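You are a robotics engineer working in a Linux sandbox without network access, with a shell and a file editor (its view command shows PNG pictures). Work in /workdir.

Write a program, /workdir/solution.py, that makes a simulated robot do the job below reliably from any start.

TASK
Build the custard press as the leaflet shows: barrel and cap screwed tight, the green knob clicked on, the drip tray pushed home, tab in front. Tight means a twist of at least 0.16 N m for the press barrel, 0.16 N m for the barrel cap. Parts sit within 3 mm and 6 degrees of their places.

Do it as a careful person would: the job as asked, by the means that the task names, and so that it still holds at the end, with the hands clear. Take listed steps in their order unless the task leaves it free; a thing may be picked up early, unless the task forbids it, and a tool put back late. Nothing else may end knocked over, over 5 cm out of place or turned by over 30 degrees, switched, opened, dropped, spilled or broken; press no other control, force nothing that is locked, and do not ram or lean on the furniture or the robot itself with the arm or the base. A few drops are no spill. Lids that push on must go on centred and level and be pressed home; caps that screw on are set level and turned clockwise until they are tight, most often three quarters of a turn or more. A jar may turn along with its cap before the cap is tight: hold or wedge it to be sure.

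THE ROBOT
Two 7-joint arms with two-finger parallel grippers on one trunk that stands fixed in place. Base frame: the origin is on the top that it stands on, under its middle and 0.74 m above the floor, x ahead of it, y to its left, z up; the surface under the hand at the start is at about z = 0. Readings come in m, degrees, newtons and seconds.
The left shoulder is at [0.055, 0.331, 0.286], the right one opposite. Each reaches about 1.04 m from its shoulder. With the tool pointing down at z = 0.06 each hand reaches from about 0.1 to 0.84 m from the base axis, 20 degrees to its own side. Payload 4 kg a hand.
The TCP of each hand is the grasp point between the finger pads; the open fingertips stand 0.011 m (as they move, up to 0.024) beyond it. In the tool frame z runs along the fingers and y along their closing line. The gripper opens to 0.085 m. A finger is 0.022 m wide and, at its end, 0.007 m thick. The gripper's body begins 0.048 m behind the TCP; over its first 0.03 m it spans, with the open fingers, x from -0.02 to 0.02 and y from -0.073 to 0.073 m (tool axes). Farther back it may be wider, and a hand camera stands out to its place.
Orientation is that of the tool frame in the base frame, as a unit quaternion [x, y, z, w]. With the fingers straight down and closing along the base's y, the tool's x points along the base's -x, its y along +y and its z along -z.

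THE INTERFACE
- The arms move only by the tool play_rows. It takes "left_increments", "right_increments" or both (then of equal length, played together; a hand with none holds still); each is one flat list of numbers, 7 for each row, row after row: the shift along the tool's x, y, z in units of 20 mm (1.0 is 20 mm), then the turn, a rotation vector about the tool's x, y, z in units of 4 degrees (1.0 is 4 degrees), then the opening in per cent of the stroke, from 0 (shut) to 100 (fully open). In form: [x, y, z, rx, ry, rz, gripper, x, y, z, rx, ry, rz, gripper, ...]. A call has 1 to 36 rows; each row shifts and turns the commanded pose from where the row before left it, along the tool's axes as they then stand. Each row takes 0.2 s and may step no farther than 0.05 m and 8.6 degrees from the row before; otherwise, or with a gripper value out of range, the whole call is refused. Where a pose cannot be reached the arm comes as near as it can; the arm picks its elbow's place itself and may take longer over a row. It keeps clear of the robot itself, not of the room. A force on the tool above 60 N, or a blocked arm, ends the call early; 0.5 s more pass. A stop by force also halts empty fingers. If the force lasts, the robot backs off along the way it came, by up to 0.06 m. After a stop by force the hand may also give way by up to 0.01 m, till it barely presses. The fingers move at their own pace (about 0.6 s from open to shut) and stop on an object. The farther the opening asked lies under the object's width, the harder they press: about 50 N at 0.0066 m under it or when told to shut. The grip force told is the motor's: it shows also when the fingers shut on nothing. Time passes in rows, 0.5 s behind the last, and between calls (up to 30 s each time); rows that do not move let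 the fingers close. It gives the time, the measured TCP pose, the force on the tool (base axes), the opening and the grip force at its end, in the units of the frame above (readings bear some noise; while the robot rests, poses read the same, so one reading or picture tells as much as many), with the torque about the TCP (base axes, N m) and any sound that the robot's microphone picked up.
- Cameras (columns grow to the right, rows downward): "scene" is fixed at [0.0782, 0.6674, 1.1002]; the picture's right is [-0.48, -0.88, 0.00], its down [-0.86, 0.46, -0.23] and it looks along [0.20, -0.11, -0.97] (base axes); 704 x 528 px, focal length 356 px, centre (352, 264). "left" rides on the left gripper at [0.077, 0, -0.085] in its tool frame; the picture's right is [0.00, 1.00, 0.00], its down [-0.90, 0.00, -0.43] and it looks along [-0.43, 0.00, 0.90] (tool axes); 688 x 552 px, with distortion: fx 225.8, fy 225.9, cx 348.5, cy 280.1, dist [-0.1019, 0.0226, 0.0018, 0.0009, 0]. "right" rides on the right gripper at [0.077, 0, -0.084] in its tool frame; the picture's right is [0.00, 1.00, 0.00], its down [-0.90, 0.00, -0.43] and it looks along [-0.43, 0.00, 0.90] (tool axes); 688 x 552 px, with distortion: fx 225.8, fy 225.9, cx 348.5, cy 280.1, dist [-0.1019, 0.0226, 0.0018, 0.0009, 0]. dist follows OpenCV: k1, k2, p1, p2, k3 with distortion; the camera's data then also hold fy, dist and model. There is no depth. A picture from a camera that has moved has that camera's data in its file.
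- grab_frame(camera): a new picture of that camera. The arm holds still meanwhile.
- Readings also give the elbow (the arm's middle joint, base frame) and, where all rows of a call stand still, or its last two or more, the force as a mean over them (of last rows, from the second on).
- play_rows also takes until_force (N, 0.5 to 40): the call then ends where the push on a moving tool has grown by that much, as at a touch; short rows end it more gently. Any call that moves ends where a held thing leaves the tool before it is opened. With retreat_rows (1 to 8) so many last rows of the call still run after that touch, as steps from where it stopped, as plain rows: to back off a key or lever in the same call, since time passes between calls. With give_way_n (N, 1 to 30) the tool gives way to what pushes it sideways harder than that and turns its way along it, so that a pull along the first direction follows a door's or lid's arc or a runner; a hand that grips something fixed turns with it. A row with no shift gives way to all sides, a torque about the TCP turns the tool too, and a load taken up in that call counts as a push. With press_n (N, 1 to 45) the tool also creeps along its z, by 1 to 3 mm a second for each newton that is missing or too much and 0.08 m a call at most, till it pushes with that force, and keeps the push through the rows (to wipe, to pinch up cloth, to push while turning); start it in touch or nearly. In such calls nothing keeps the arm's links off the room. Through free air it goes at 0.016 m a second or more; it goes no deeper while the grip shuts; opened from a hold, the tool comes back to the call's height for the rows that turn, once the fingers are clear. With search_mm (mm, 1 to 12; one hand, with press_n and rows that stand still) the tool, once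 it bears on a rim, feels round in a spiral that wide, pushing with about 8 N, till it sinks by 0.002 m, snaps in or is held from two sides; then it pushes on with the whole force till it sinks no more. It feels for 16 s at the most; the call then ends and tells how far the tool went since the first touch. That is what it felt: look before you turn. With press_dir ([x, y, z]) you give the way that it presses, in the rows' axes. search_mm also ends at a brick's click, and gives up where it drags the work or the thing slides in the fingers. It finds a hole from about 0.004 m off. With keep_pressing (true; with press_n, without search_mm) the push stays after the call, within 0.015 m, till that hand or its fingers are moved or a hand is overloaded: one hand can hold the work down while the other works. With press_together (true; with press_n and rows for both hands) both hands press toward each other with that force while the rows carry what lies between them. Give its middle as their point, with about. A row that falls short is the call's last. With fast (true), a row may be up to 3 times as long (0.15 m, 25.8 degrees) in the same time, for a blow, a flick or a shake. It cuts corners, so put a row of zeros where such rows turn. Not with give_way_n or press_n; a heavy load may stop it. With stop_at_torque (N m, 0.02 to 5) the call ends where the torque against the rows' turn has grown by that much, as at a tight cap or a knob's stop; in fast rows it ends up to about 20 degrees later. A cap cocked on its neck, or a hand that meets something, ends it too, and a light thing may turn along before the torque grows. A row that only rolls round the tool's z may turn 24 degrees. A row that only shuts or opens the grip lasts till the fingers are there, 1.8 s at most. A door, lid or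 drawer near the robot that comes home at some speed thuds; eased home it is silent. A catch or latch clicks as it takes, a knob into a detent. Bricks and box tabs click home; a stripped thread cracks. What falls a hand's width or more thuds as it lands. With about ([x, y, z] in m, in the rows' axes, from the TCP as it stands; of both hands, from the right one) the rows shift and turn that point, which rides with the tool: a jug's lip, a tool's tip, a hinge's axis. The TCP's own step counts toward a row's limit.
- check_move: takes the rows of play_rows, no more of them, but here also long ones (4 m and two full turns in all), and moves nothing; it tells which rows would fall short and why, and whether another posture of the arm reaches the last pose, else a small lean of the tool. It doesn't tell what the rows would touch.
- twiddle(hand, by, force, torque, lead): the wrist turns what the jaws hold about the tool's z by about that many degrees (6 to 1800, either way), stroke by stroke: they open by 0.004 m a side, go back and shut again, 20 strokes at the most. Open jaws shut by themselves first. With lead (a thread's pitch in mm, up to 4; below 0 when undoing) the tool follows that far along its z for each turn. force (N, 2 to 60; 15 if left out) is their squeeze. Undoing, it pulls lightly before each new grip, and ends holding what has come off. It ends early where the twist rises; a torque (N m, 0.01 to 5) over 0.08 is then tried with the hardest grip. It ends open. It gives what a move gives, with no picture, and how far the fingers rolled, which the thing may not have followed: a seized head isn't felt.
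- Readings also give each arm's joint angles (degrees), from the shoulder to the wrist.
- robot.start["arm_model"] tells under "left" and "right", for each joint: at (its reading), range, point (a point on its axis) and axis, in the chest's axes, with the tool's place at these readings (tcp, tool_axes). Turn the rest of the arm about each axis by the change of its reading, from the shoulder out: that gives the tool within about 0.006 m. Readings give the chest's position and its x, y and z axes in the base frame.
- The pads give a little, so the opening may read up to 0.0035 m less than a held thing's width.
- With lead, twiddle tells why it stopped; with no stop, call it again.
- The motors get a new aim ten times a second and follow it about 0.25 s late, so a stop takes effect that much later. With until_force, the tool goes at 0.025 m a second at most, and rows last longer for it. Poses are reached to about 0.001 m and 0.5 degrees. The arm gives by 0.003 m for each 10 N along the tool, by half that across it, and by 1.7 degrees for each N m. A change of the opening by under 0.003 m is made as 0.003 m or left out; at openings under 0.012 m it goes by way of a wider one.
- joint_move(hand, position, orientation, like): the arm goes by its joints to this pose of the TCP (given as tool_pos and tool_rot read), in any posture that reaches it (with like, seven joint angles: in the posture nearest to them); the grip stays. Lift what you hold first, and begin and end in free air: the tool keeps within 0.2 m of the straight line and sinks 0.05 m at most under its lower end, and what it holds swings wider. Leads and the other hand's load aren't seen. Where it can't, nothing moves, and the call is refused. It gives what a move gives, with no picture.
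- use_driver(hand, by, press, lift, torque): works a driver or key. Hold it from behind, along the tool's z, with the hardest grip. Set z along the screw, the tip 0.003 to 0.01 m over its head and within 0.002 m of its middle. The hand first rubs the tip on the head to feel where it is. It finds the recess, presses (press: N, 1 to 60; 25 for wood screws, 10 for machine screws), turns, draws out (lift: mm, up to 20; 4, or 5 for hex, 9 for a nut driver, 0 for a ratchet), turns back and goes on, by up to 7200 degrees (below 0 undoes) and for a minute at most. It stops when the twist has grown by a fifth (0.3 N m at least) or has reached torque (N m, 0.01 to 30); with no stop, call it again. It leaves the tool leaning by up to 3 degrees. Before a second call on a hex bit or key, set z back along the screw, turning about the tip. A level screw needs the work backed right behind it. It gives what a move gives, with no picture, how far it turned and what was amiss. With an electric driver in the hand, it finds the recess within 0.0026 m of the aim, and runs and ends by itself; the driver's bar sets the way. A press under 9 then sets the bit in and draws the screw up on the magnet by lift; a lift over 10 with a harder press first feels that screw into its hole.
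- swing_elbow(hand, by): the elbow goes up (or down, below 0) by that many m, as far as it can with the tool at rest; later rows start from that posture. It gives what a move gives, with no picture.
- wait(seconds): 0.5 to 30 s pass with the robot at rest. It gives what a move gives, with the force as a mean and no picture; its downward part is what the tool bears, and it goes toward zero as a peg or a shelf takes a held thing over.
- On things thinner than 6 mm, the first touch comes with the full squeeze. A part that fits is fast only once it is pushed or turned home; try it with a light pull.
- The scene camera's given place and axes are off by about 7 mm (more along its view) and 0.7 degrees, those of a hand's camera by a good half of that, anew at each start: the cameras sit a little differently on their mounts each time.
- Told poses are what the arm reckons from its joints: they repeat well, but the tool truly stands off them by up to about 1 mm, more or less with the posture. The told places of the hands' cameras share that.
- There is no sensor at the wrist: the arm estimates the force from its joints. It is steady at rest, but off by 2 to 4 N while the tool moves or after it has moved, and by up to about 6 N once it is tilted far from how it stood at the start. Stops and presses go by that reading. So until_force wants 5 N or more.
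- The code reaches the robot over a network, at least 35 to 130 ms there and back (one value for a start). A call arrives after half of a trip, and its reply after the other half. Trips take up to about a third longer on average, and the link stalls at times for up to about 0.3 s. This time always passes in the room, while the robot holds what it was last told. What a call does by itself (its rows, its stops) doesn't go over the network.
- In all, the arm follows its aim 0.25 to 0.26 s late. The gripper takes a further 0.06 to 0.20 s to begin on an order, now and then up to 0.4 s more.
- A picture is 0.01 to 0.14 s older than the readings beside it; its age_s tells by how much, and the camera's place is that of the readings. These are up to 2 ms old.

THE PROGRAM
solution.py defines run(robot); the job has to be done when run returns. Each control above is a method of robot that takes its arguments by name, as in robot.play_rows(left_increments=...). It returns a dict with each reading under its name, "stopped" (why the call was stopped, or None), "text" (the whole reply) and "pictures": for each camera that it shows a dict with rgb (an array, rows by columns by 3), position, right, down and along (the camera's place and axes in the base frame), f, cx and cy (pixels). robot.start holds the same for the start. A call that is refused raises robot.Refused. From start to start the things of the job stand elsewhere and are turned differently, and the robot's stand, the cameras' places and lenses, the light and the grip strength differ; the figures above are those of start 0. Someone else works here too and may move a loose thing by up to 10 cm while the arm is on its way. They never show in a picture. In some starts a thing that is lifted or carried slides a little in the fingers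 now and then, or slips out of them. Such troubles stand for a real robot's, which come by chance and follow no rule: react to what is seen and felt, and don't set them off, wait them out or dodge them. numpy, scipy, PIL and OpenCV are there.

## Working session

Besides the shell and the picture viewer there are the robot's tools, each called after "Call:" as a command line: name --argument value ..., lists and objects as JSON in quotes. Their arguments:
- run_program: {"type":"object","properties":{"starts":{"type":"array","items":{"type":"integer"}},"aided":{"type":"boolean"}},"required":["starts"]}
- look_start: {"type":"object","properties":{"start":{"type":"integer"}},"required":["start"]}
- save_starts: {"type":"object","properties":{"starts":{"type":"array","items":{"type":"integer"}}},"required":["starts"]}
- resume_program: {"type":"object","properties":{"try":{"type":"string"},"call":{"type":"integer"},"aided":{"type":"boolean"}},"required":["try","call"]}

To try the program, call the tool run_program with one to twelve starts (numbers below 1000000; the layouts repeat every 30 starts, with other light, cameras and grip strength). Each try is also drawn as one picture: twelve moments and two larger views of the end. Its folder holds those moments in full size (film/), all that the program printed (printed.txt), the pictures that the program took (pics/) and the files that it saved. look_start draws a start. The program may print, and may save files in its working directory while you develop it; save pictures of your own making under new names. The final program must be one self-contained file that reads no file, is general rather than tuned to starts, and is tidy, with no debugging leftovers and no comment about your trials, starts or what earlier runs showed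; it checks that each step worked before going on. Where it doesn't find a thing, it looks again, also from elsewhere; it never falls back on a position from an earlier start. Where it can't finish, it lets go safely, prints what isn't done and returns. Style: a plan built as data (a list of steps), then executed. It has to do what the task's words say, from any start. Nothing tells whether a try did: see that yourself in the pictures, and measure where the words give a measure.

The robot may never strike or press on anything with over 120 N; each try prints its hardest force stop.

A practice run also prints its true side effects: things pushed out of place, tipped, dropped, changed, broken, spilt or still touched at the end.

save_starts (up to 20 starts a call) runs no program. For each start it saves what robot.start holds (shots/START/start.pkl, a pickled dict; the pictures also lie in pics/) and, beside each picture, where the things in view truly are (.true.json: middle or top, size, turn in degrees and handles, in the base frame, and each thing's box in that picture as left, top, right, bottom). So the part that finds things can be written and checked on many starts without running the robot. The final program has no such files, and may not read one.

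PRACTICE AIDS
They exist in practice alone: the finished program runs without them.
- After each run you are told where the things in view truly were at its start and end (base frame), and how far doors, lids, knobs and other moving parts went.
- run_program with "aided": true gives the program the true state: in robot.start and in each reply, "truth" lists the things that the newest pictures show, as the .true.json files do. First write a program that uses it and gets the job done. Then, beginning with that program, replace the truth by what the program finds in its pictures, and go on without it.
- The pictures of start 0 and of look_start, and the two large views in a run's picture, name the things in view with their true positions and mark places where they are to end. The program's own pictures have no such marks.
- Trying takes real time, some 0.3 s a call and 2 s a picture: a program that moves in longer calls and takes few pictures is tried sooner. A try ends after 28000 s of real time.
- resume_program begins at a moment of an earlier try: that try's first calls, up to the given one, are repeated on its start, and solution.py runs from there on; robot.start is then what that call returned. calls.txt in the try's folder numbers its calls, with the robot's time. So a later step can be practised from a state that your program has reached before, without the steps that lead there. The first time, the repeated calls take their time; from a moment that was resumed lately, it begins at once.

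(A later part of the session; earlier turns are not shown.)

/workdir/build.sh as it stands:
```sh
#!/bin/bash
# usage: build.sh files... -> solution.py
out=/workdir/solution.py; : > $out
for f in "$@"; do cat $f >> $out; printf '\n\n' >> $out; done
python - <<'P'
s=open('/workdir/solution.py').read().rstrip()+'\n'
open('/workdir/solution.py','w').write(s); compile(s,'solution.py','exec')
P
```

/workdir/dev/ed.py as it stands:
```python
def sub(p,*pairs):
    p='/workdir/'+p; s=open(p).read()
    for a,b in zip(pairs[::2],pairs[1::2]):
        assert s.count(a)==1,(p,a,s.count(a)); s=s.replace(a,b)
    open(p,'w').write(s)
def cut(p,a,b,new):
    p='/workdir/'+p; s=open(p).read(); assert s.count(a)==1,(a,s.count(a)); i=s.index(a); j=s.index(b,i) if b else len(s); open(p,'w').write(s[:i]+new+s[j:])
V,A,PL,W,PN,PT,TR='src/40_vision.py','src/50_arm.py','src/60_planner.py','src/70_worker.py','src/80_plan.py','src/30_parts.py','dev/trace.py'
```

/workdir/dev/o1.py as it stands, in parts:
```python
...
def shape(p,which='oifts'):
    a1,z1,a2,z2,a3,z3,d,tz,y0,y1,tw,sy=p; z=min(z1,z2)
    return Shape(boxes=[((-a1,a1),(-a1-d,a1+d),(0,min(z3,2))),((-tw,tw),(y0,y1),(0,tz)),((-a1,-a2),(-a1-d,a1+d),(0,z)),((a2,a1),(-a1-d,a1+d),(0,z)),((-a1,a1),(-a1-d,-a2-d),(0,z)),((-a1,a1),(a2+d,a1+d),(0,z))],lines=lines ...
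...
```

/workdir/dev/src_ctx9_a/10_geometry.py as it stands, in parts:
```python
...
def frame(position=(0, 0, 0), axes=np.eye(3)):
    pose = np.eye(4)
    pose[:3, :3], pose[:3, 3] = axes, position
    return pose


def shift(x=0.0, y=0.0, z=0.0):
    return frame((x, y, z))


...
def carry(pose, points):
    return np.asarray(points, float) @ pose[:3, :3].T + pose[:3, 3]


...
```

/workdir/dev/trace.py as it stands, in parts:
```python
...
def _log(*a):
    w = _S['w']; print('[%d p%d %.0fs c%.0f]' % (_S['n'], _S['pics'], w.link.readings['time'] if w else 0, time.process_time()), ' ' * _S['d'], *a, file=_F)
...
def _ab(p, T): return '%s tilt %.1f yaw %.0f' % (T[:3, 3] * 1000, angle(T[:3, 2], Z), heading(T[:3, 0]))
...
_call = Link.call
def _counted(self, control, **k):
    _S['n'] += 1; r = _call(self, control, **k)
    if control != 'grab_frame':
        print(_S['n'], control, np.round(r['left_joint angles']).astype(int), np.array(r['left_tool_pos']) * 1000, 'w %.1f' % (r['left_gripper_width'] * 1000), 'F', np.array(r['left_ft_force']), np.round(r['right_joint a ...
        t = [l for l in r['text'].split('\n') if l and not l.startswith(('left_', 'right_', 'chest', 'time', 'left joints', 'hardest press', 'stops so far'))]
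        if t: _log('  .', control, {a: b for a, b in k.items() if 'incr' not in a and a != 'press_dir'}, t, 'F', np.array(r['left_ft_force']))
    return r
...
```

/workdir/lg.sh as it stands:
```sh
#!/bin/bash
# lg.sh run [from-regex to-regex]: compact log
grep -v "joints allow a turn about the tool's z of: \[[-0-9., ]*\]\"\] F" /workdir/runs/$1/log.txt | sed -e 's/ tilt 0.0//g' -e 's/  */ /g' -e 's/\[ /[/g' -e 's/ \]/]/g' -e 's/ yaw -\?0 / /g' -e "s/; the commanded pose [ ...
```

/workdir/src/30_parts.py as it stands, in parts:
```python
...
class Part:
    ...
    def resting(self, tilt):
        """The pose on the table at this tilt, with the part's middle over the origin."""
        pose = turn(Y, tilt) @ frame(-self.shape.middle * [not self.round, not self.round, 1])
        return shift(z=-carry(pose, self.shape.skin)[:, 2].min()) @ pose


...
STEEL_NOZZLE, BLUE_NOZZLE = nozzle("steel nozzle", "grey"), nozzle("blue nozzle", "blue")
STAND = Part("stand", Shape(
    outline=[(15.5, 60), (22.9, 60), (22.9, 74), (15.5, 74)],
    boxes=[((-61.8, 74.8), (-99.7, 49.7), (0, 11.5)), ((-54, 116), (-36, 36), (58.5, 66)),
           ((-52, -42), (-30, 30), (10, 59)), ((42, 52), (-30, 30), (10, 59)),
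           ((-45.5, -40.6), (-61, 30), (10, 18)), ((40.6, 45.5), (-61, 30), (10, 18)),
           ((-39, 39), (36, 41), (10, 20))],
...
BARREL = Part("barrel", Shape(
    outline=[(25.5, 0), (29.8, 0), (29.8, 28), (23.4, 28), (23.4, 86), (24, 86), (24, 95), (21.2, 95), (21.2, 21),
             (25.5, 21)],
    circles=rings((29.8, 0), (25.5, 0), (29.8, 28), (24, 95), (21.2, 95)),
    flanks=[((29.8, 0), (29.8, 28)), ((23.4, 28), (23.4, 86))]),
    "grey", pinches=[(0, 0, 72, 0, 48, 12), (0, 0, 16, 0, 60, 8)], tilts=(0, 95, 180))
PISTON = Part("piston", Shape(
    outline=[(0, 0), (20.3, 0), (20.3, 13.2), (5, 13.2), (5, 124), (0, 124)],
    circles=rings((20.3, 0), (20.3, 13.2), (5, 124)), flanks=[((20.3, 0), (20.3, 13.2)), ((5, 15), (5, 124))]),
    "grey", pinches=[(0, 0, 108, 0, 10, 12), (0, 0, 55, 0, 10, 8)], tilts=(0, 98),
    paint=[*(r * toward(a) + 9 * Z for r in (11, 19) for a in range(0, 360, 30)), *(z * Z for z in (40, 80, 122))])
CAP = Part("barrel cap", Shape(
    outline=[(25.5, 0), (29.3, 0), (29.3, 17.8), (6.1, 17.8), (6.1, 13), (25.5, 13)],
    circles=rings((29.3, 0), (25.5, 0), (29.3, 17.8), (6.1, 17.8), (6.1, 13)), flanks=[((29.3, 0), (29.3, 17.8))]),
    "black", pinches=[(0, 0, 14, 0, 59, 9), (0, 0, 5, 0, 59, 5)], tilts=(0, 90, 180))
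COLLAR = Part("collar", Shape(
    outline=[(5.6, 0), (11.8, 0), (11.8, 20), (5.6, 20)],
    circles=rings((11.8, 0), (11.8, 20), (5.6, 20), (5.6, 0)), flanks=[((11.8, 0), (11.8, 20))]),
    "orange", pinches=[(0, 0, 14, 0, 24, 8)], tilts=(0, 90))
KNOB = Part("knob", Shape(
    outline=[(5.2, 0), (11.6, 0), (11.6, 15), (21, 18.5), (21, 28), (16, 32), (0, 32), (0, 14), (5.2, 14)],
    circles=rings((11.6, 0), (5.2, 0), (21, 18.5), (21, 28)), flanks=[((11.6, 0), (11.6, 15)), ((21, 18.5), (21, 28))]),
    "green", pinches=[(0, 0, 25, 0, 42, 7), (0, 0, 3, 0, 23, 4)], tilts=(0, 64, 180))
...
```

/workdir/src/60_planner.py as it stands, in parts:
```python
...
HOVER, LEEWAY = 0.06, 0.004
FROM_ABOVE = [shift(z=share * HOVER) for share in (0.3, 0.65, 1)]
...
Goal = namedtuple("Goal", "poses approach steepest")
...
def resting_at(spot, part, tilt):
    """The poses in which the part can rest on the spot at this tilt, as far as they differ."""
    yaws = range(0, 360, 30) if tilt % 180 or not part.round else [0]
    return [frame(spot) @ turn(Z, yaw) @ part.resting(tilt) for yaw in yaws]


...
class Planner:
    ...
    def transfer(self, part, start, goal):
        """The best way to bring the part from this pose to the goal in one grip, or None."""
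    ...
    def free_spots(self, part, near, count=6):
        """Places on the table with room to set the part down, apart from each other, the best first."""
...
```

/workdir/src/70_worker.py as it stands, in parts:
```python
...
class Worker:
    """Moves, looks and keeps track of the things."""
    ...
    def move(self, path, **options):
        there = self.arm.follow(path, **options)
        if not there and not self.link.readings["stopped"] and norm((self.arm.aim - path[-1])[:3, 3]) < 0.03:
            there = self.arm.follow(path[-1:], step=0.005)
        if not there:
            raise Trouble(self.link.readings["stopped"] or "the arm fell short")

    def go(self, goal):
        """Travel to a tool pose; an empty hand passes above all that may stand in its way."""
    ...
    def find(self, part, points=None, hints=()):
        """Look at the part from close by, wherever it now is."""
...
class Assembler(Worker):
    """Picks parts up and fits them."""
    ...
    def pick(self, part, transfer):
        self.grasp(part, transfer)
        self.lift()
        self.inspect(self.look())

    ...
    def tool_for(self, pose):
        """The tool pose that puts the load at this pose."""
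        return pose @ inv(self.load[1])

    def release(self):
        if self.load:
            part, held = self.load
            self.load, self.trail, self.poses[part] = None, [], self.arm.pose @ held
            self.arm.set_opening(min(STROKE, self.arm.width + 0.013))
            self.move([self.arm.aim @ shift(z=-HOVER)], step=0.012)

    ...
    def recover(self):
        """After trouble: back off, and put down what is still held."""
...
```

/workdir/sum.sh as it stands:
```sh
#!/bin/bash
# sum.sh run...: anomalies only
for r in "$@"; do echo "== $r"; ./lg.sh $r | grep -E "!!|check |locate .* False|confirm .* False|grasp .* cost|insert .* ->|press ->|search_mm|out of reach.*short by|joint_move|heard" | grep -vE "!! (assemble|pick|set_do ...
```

```bash
cd /workdir; ./sum.sh 034_start83 034_start85 034_start79 034_start66 2>&1 | sed -e "s/\. joint_move {[^}]*}/JM/g" | cut -c1-700 | head -70
```

```text
== 034_start83
p19 grasp drip tray -> cost 0.4 lean 0/0 w 32.0; p25 grasp drip tray -> cost 2.3 lean 25/25 w 32.0; p28 insert drip tray -> [-1.2 -74.6 12.6] tilt 0.1; p31 check drip tray q 0.67 [-0.9 -5.1 12.5] q 0.47 [0.3 -4.4 11.9] tilt 0.8; 
p36 grasp steel nozzle -> cost 2.7 lean 15/15 w 46.3; p39 insert steel nozzle -> [-0.4 -0.4 51.4] tilt 0.2; p41 check steel nozzle q 0.82 [-0.1 0.3 49.3] q 0.82 [0. 0.3 49.3] tilt 0.3; 
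p46 grasp blue nozzle -> cost 1.9 lean 0/0 w 46.8; p49 insert blue nozzle -> [85.7 -0.3 42.9] tilt 0.2; p51 check blue nozzle q 0.70 [85.7 0.6 41.7] q 0.70 [85.3 0.2 41.7] tilt 0.9; 
p56 grasp seal ring -> cost 4.0 lean 12/12 w 10.9; p59 insert seal ring -> [-0.2 -0. 84.9] tilt 0.1; p61 check seal ring q 0.80 [-0.7 -0.4 82.1] q 0.80 [-0.6 -0.4 82.2] tilt 1.1; 
p66 grasp barrel -> cost 4.4 lean 28/75 w 47.3; p73 grasp barrel -> cost 0.1 lean 0/0 w 48.1; p76 insert barrel -> [0. 0.3 72.3] tilt 0.2; p78 check barrel q 0.59 [-0.4 0. 65.5] q 0.60 [0. 0.1 65.3] tilt 0.4; 
p83 grasp piston -> cost 1.6 lean 15/15 w 9.9; p84 . joint_move {'hand': 'left', 'position': [0.4745912351445785, 0.12740019328286822, 0.31129891317450287], 'like': [36.19406489978686, 21.963785118872803, 0.8949911068762425, 80.00528766707181, 14.467895554; p86 locate piston -> False ; p101 grasp piston -> cost 9.5 lean 13/85 w 9.6; p108 grasp piston -> cost 0.0 lean 0/0 w 9.9; p111 insert piston -> [-0.4 0.3 88.1] tilt 0.3; p113 check piston q 0.51 [-0.5 -0. 87.2] q 0.51 [-0. 0.4 89.2] tilt 1.0; 
p118 grasp barrel cap -> cost 0.3 lean 0/0 w 58.0; p121 insert barrel cap -> [0.6 0. 158.] tilt 0.1; p123 check barrel cap q 0.71 [0.4 0.1 151.6] q 0.72 [0.2 0. 151.6] tilt 1.3; 
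p128 grasp collar -> cost 6.6 lean 25/25 w 23.1; p131 insert collar -> [0.2 0.4 169.8] tilt 0.1; p133 check collar q 0.63 [0. 0.2 169.9] q 0.63 [-0.1 0.3 169.9] tilt 0.5; 
p138 grasp knob -> cost 0.0 lean 0/0 w 41.6; p141 insert knob -> [-0.8 0.3 199.3] tilt 0.2; p141 press -> [-0.9 0.8 199.] tilt 0.4; p141 . play_rows {'press_n': 34} ['heard: snap']; p141 press -> [-0.8 0.9 197.7] tilt 0.6; p143 check knob q 0.82 [0.2 0.1 198.1] q 0.84 [-0. 0. 198.] tilt 0.6; 

== 034_start85
p19 grasp drip tray -> cost 4.8 lean 5/5 w 4.1; p22 insert drip tray -> [-0.7 -74.5 12.1] tilt 0.1; p25 check drip tray q 0.52 [-0.6 -4.6 11.9] q 0.53 [-0.6 -4.8 12.] tilt 0.6; 
p30 grasp steel nozzle -> cost 1.0 lean 0/0 w 46.9; p33 insert steel nozzle -> [0.1 0.2 50.6]; p35 check steel nozzle q 0.71 [0.4 -0.6 49.2] q 0.72 [0.6 -0.6 49.3] tilt 0.4; 
p40 grasp blue nozzle -> cost 1.8 lean 0/0 w 45.9; p43 insert blue nozzle -> [85.4 0.3 42.5] tilt 0.1; p45 check blue nozzle q 0.76 [86.7 -0.9 41.3] q 0.76 [87. -0.8 41.3] tilt 0.7; 
p50 grasp seal ring -> cost 4.0 lean 12/12 w 10.9; p53 insert seal ring -> [-0.1 -0.4 84.7] tilt 0.3; p55 check seal ring q 0.81 [-0.1 0.3 81.8] q 0.82 [-0.2 0.4 81.8] tilt 1.0; 
p60 grasp barrel -> cost 8.5 lean 42/65 w 59.8; p67 grasp barrel -> cost 0.0 lean 0/0 w 47.9; p70 insert barrel -> [0.4 0.2 72.7] tilt 0.1; p72 check barrel q 0.56 [0.1 -0.2 66.7] q 0.57 [0.7 -0.3 66.4] tilt 0.9; 
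p77 grasp piston -> cost 2.2 lean 25/25 w 9.9; p80 insert piston -> [-1. -1. 88.1] tilt 0.4; p82 check piston q 0.59 [-0.4 -0.2 89.5] q 0.58 [-0.9 -0.5 88.4] tilt 0.7; 
p87 grasp barrel cap -> cost 0.3 lean 0/0 w 58.1; p90 insert barrel cap -> [-0.7 0.7 157.5] tilt 0.1; p92 check barrel cap q 0.82 [-0.4 -0. 152.] q 0.83 [-0.2 -0. 152.] tilt 0.9; 
p95 confirm collar -> False q 0.00 moved [0. 0.]; p95 !! grasp the collar is no longer where it was; p100 grasp collar -> cost 1.6 lean 0/0 w 24.1; p103 insert collar -> [-0.4 0.1 169.3]; p105 check collar q 0.68 [0.2 -0.4 169.6] q 0.68 [0.3 -0.3 169.5] tilt 0.7; 
p110 grasp knob -> cost 0.0 lean 0/0 w 41.1; p113 insert knob -> [0.5 -0.4 199.4] tilt 0.1; p113 press -> [0.4 -0.8 198.8] tilt 0.4; p113 . play_rows {'press_n': 34} ['heard: snap']; p113 press -> [0.1 -0.8 197.8] tilt 0.3; p115 check knob q 0.79 [-0. -0.3 197.8] q 0.79 [0.1 -0.3 197.8] tilt 0.3; 

== 034_start79
p19 grasp drip tray -> cost 0.2 lean 0/0 w 32.0; p22 insert drip tray -> [-0.9 -74.1 12.3] tilt 0.2; p25 check drip tray q 0.60 [-1. -4.5 11.8] q 0.68 [-0.2 -5.5 10.3] tilt 1.9; 
p30 grasp steel nozzle -> cost 4.0 lean 35/35 w 46.8; p33 insert steel nozzle -> [-0.6 -0.1 51.4] tilt 0.2; p35 check steel nozzle q 0.65 [-0.2 0.3 49.7] q 0.66 [-0.3 0.7 49.7] tilt 0.9; 
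p40 grasp blue nozzle -> cost 3.7 lean 5/5 w 46.8; p43 insert blue nozzle -> [86. -0.9 42.3] tilt 0.3; p45 check blue nozzle q 0.68 [85.9 -0.3 39.9] q 0.70 [85.3 -0.3 40.1] tilt 1.4; 
p50 grasp seal ring -> cost 5.8 lean 18/18 w 12.4; p53 insert seal ring -> [0.1 0.5 84.3] tilt 0.1; p55 check seal ring q 0.72 [-0.3 -0.1 80.7] q 0.75 [-0.5 0.1 80.8] tilt 2.4; 
p60 grasp barrel -> cost 0.0 lean 0/0 w 48.0; p63 insert barrel -> [1. 0.6 72.6] tilt 0.1; p65 check barrel q 0.56 [-0.1 0.1 64.1] q 0.58 [0.2 0.5 64.2] tilt 0.7; 
p70 grasp piston -> cost 0.0 lean 0/0 w 10.0; p73 insert piston -> [-0.4 0.2 87.9] tilt 0.1; p75 check piston q 0.51 [0. 1.3 89.5] q 0.52 [-0.3 1.1 88.8] tilt 0.4; 
p80 grasp barrel cap -> cost 0.7 lean 0/0 w 58.4; p83 insert barrel cap -> [-0.3 0.6 157.7] tilt 0.1; p85 check barrel cap q 0.81 [0.3 0.3 150.4] q 0.81 [0.1 0.4 150.4] tilt 0.8; 
p90 grasp collar -> cost 1.5 lean 0/0 w 24.0; p93 insert collar -> [0.1 0.3 169.6] tilt 0.1; p95 check collar q 0.66 [-0. -0. 168.8] q 0.66 [0.7 -0.1 169.3] tilt 2.3; 
p100 grasp knob -> cost 0.2 lean 0/0 w 42.0; p103 insert knob -> [0. 0.1 199.2] tilt 0.2; p103 press -> [-0.7 0.5 198.9] tilt 0.3; p103 . play_rows {'press_n': 34} ['heard: snap']; p103 press -> [-0.6 0.9 197.6] tilt 0.2; p105 check knob q 0.74 [0.9 1. 197.4] q 0.75 [0.7 1. 197.4] tilt 0.3; 

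== 034_start66
p19 grasp drip tray -> cost 9.9 lean 15/15 w 32.1; p22 insert drip tray -> [-0.7 -73.8 12.] tilt 0.1; p25 check drip tray q 0.53 [-1.9 -4.7 9.3] q 0.62 [-1.2 -2.8 11.3] tilt 4.2; 
p30 grasp steel nozzle -> cost 2.2 lean 5/5 w 46.4; p33 insert steel nozzle -> [-0.3 0.3 51.1] tilt 0.2; p35 check steel nozzle q 0.77 [-0.8 0.1 49.3] q 0.77 [-0.6 0.1 49.3] tilt 0.2; 
p40 grasp blue nozzle -> cost 5.3 lean 15/15 w 46.7; p43 insert blue nozzle -> [85.7 -0.5 43.1] tilt 0.2; p45 check blue nozzle q 0.76 [85.1 -0.4 41.3] q 0.76 [84.9 -0.5 41.4] tilt 0.4; 
p50 grasp seal ring -> cost 4.0 lean 12/12 w 11.6; p53 insert seal ring -> [-0.3 0.1 84.1] tilt 0.1; p55 check seal ring q 0.76 [-0.5 0.5 81.6] q 0.78 [-0.5 0.6 81.8] tilt 2.4; 
p60 grasp barrel -> cost 0.0 lean 0/0 w 47.5; p63 insert barrel -> [-0.5 -0.3 72.5] tilt 0.3; p65 check barrel q 0.65 [-0.2 0.4 65.9] q 0.65 [-0.4 0.5 65.9] tilt 0.1; 
p70 grasp piston -> cost 0.0 lean 0/0 w 10.0; p73 insert piston -> [0.2 0. 88.1] tilt 0.1; p75 check piston q 0.58 [0. 0.5 86.3] q 0.59 [0.2 0.7 86.5] tilt 0.2; 
p80 grasp barrel cap -> cost 0.3 lean 0/0 w 57.5; p83 insert barrel cap -> [0.1 -0.1 157.3] tilt 0.2; p85 check barrel cap q 0.78 [-0.1 0.3 151.9] q 0.78 [-0.2 0.4 152.] tilt 1.0; 
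p90 grasp collar -> cost 1.5 lean 0/0 w 23.2; p93 insert collar -> [-0.9 0.1 169.1] tilt 0.1; p95 check collar q 0.70 [-0. -0.1 169.8] q 0.71 [0.2 -0.1 169.7] tilt 0.8; 
p100 grasp knob -> cost 0.0 lean 0/0 w 41.6; p103 insert knob -> [-0. -0. 199.] tilt 0.2; p103 press -> [-1.7 -0.9 198.6] tilt 0.5; p103 . play_rows {'press_n': 34} ['heard: snap']; p103 press -> [-1.6 -0.7 197.4] tilt 0.2; p105 check knob q 0.82 [-0.1 0.5 198.1] q 0.82 [0.1 0.2 198.1] tilt 0.8; 
```

View /workdir/runs/034_start83/film.png

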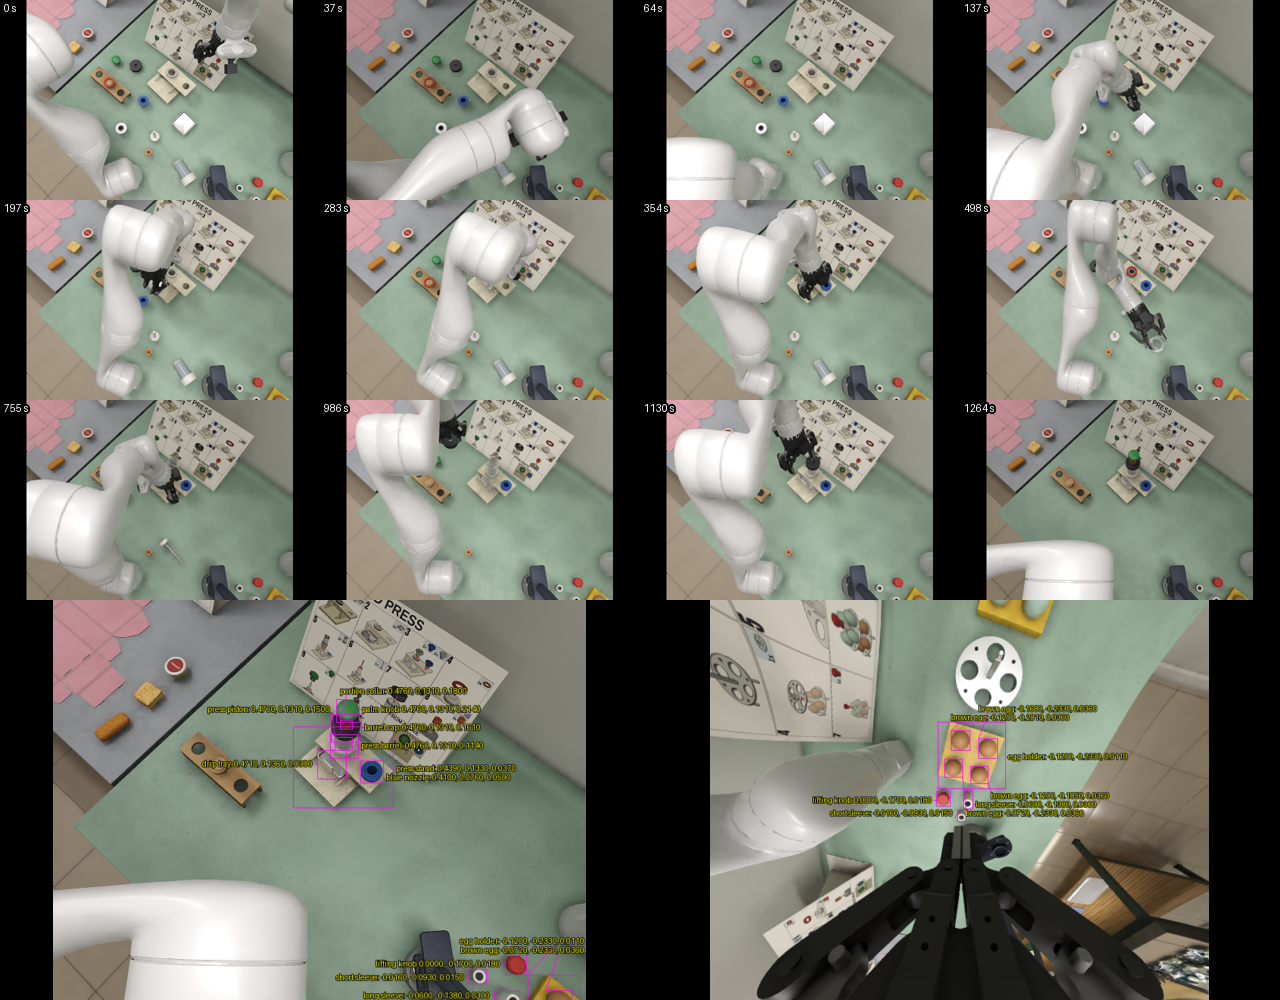

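```bash
cd /workdir && for r in 034_start83 034_start85 034_start79 034_start66; do tail -1 runs/$r/log.txt | cut -c1-60; grep -c joint_move runs/$r/joints.txt; done; ls -la --time-style=full-iso runs/034_start*/printed.txt; cat > dev/x5.py <<'E'
_stock = Worker.take_stock
def _mess(self):
    _stock(self)
    rng = np.random.default_rng(int(abs(self.poses[STAND][0, 3]) * 1e5))
    parts = [KNOB, CAP, STEEL_NOZZLE, BLUE_NOZZLE, BARREL, COLLAR, PISTON]
    for i in rng.choice(7, 3, replace=False, p=[.22, .22, .12, .12, .1, .14, .08]):
        part = parts[i]; tilt = 90 if part in (COLLAR, PISTON) else 145
        try:
            self.find(part); t = None
            for up in (0.004, 0.02, 0.035):
                if t: break
                for spot in self.planner.free_spots(part, self.poses[part][:3, 3], 4):
                    t = self.planner.transfer(part, self.poses[part], Goal([shift(z=up) @ p for p in resting_at(spot, part, tilt)], FROM_ABOVE, 180))
                    if t: break
            _log('MESS', part.name, t and (t.cost, up, _ab(part, t.target)))
            if not t: continue
            self.pick(part, t); self.go(self.tool_for(shift(z=HOVER) @ t.target)); self.move([self.tool_for(t.target)], step=0.01); self.release()
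            self.poses[part] = frame(carry(t.target, part.shape.middle) * [1, 1, 0]) @ part.resting(180 if tilt > 100 else 90)
            self.find(part); _log('MESSED', part.name, _ab(part, self.poses[part]))
        except Trouble as e:
            _log('MESS trouble', e); self.recover()
Assembler.take_stock = _mess
E
python - <<'E'
exec(open('/workdir/dev/ed.py').read())
sub(TR,"if 'incr' not in a and a != 'press_dir'}","if 'incr' not in a and a not in ('press_dir', 'position', 'orientation', 'like', 'hand')}")
sub(TR,"    _S['n'] += 1; r = _call(self, control, **k)\n","""    _S['n'] += 1
    try: r = _call(self, control, **k)
    except self.robot.Refused as e: _log('!! REFUSED', control, e, np.array(k.get('like', []))); raise
""")
E
./build.sh src/[1-8]0*.py dev/trace.py dev/x5.py
```

```text
[679 p143 1254s c122]   check knob q 0.82 [  0.2   0.1 198.1
135
[555 p115 1077s c104]   check knob q 0.79 [ -0.   -0.3 197.8
108
[508 p105 1025s c91]   check knob q 0.74 [  0.9   1.  197.4]
106
[505 p105 1006s c95]   check knob q 0.82 [ -0.1   0.5 198.1]
97
-rw-r--r-- 1 agent agent  28 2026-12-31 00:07:02.836531603 +0000 runs/034_start66/printed.txt
-rw-r--r-- 1 agent agent  28 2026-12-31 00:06:22.396533419 +0000 runs/034_start79/printed.txt
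-rw-r--r-- 1 agent agent 245 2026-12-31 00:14:19.956511973 +0000 runs/034_start83/printed.txt
-rw-r--r-- 1 agent agent  75 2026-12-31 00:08:52.396526683 +0000 runs/034_start85/printed.txt
```

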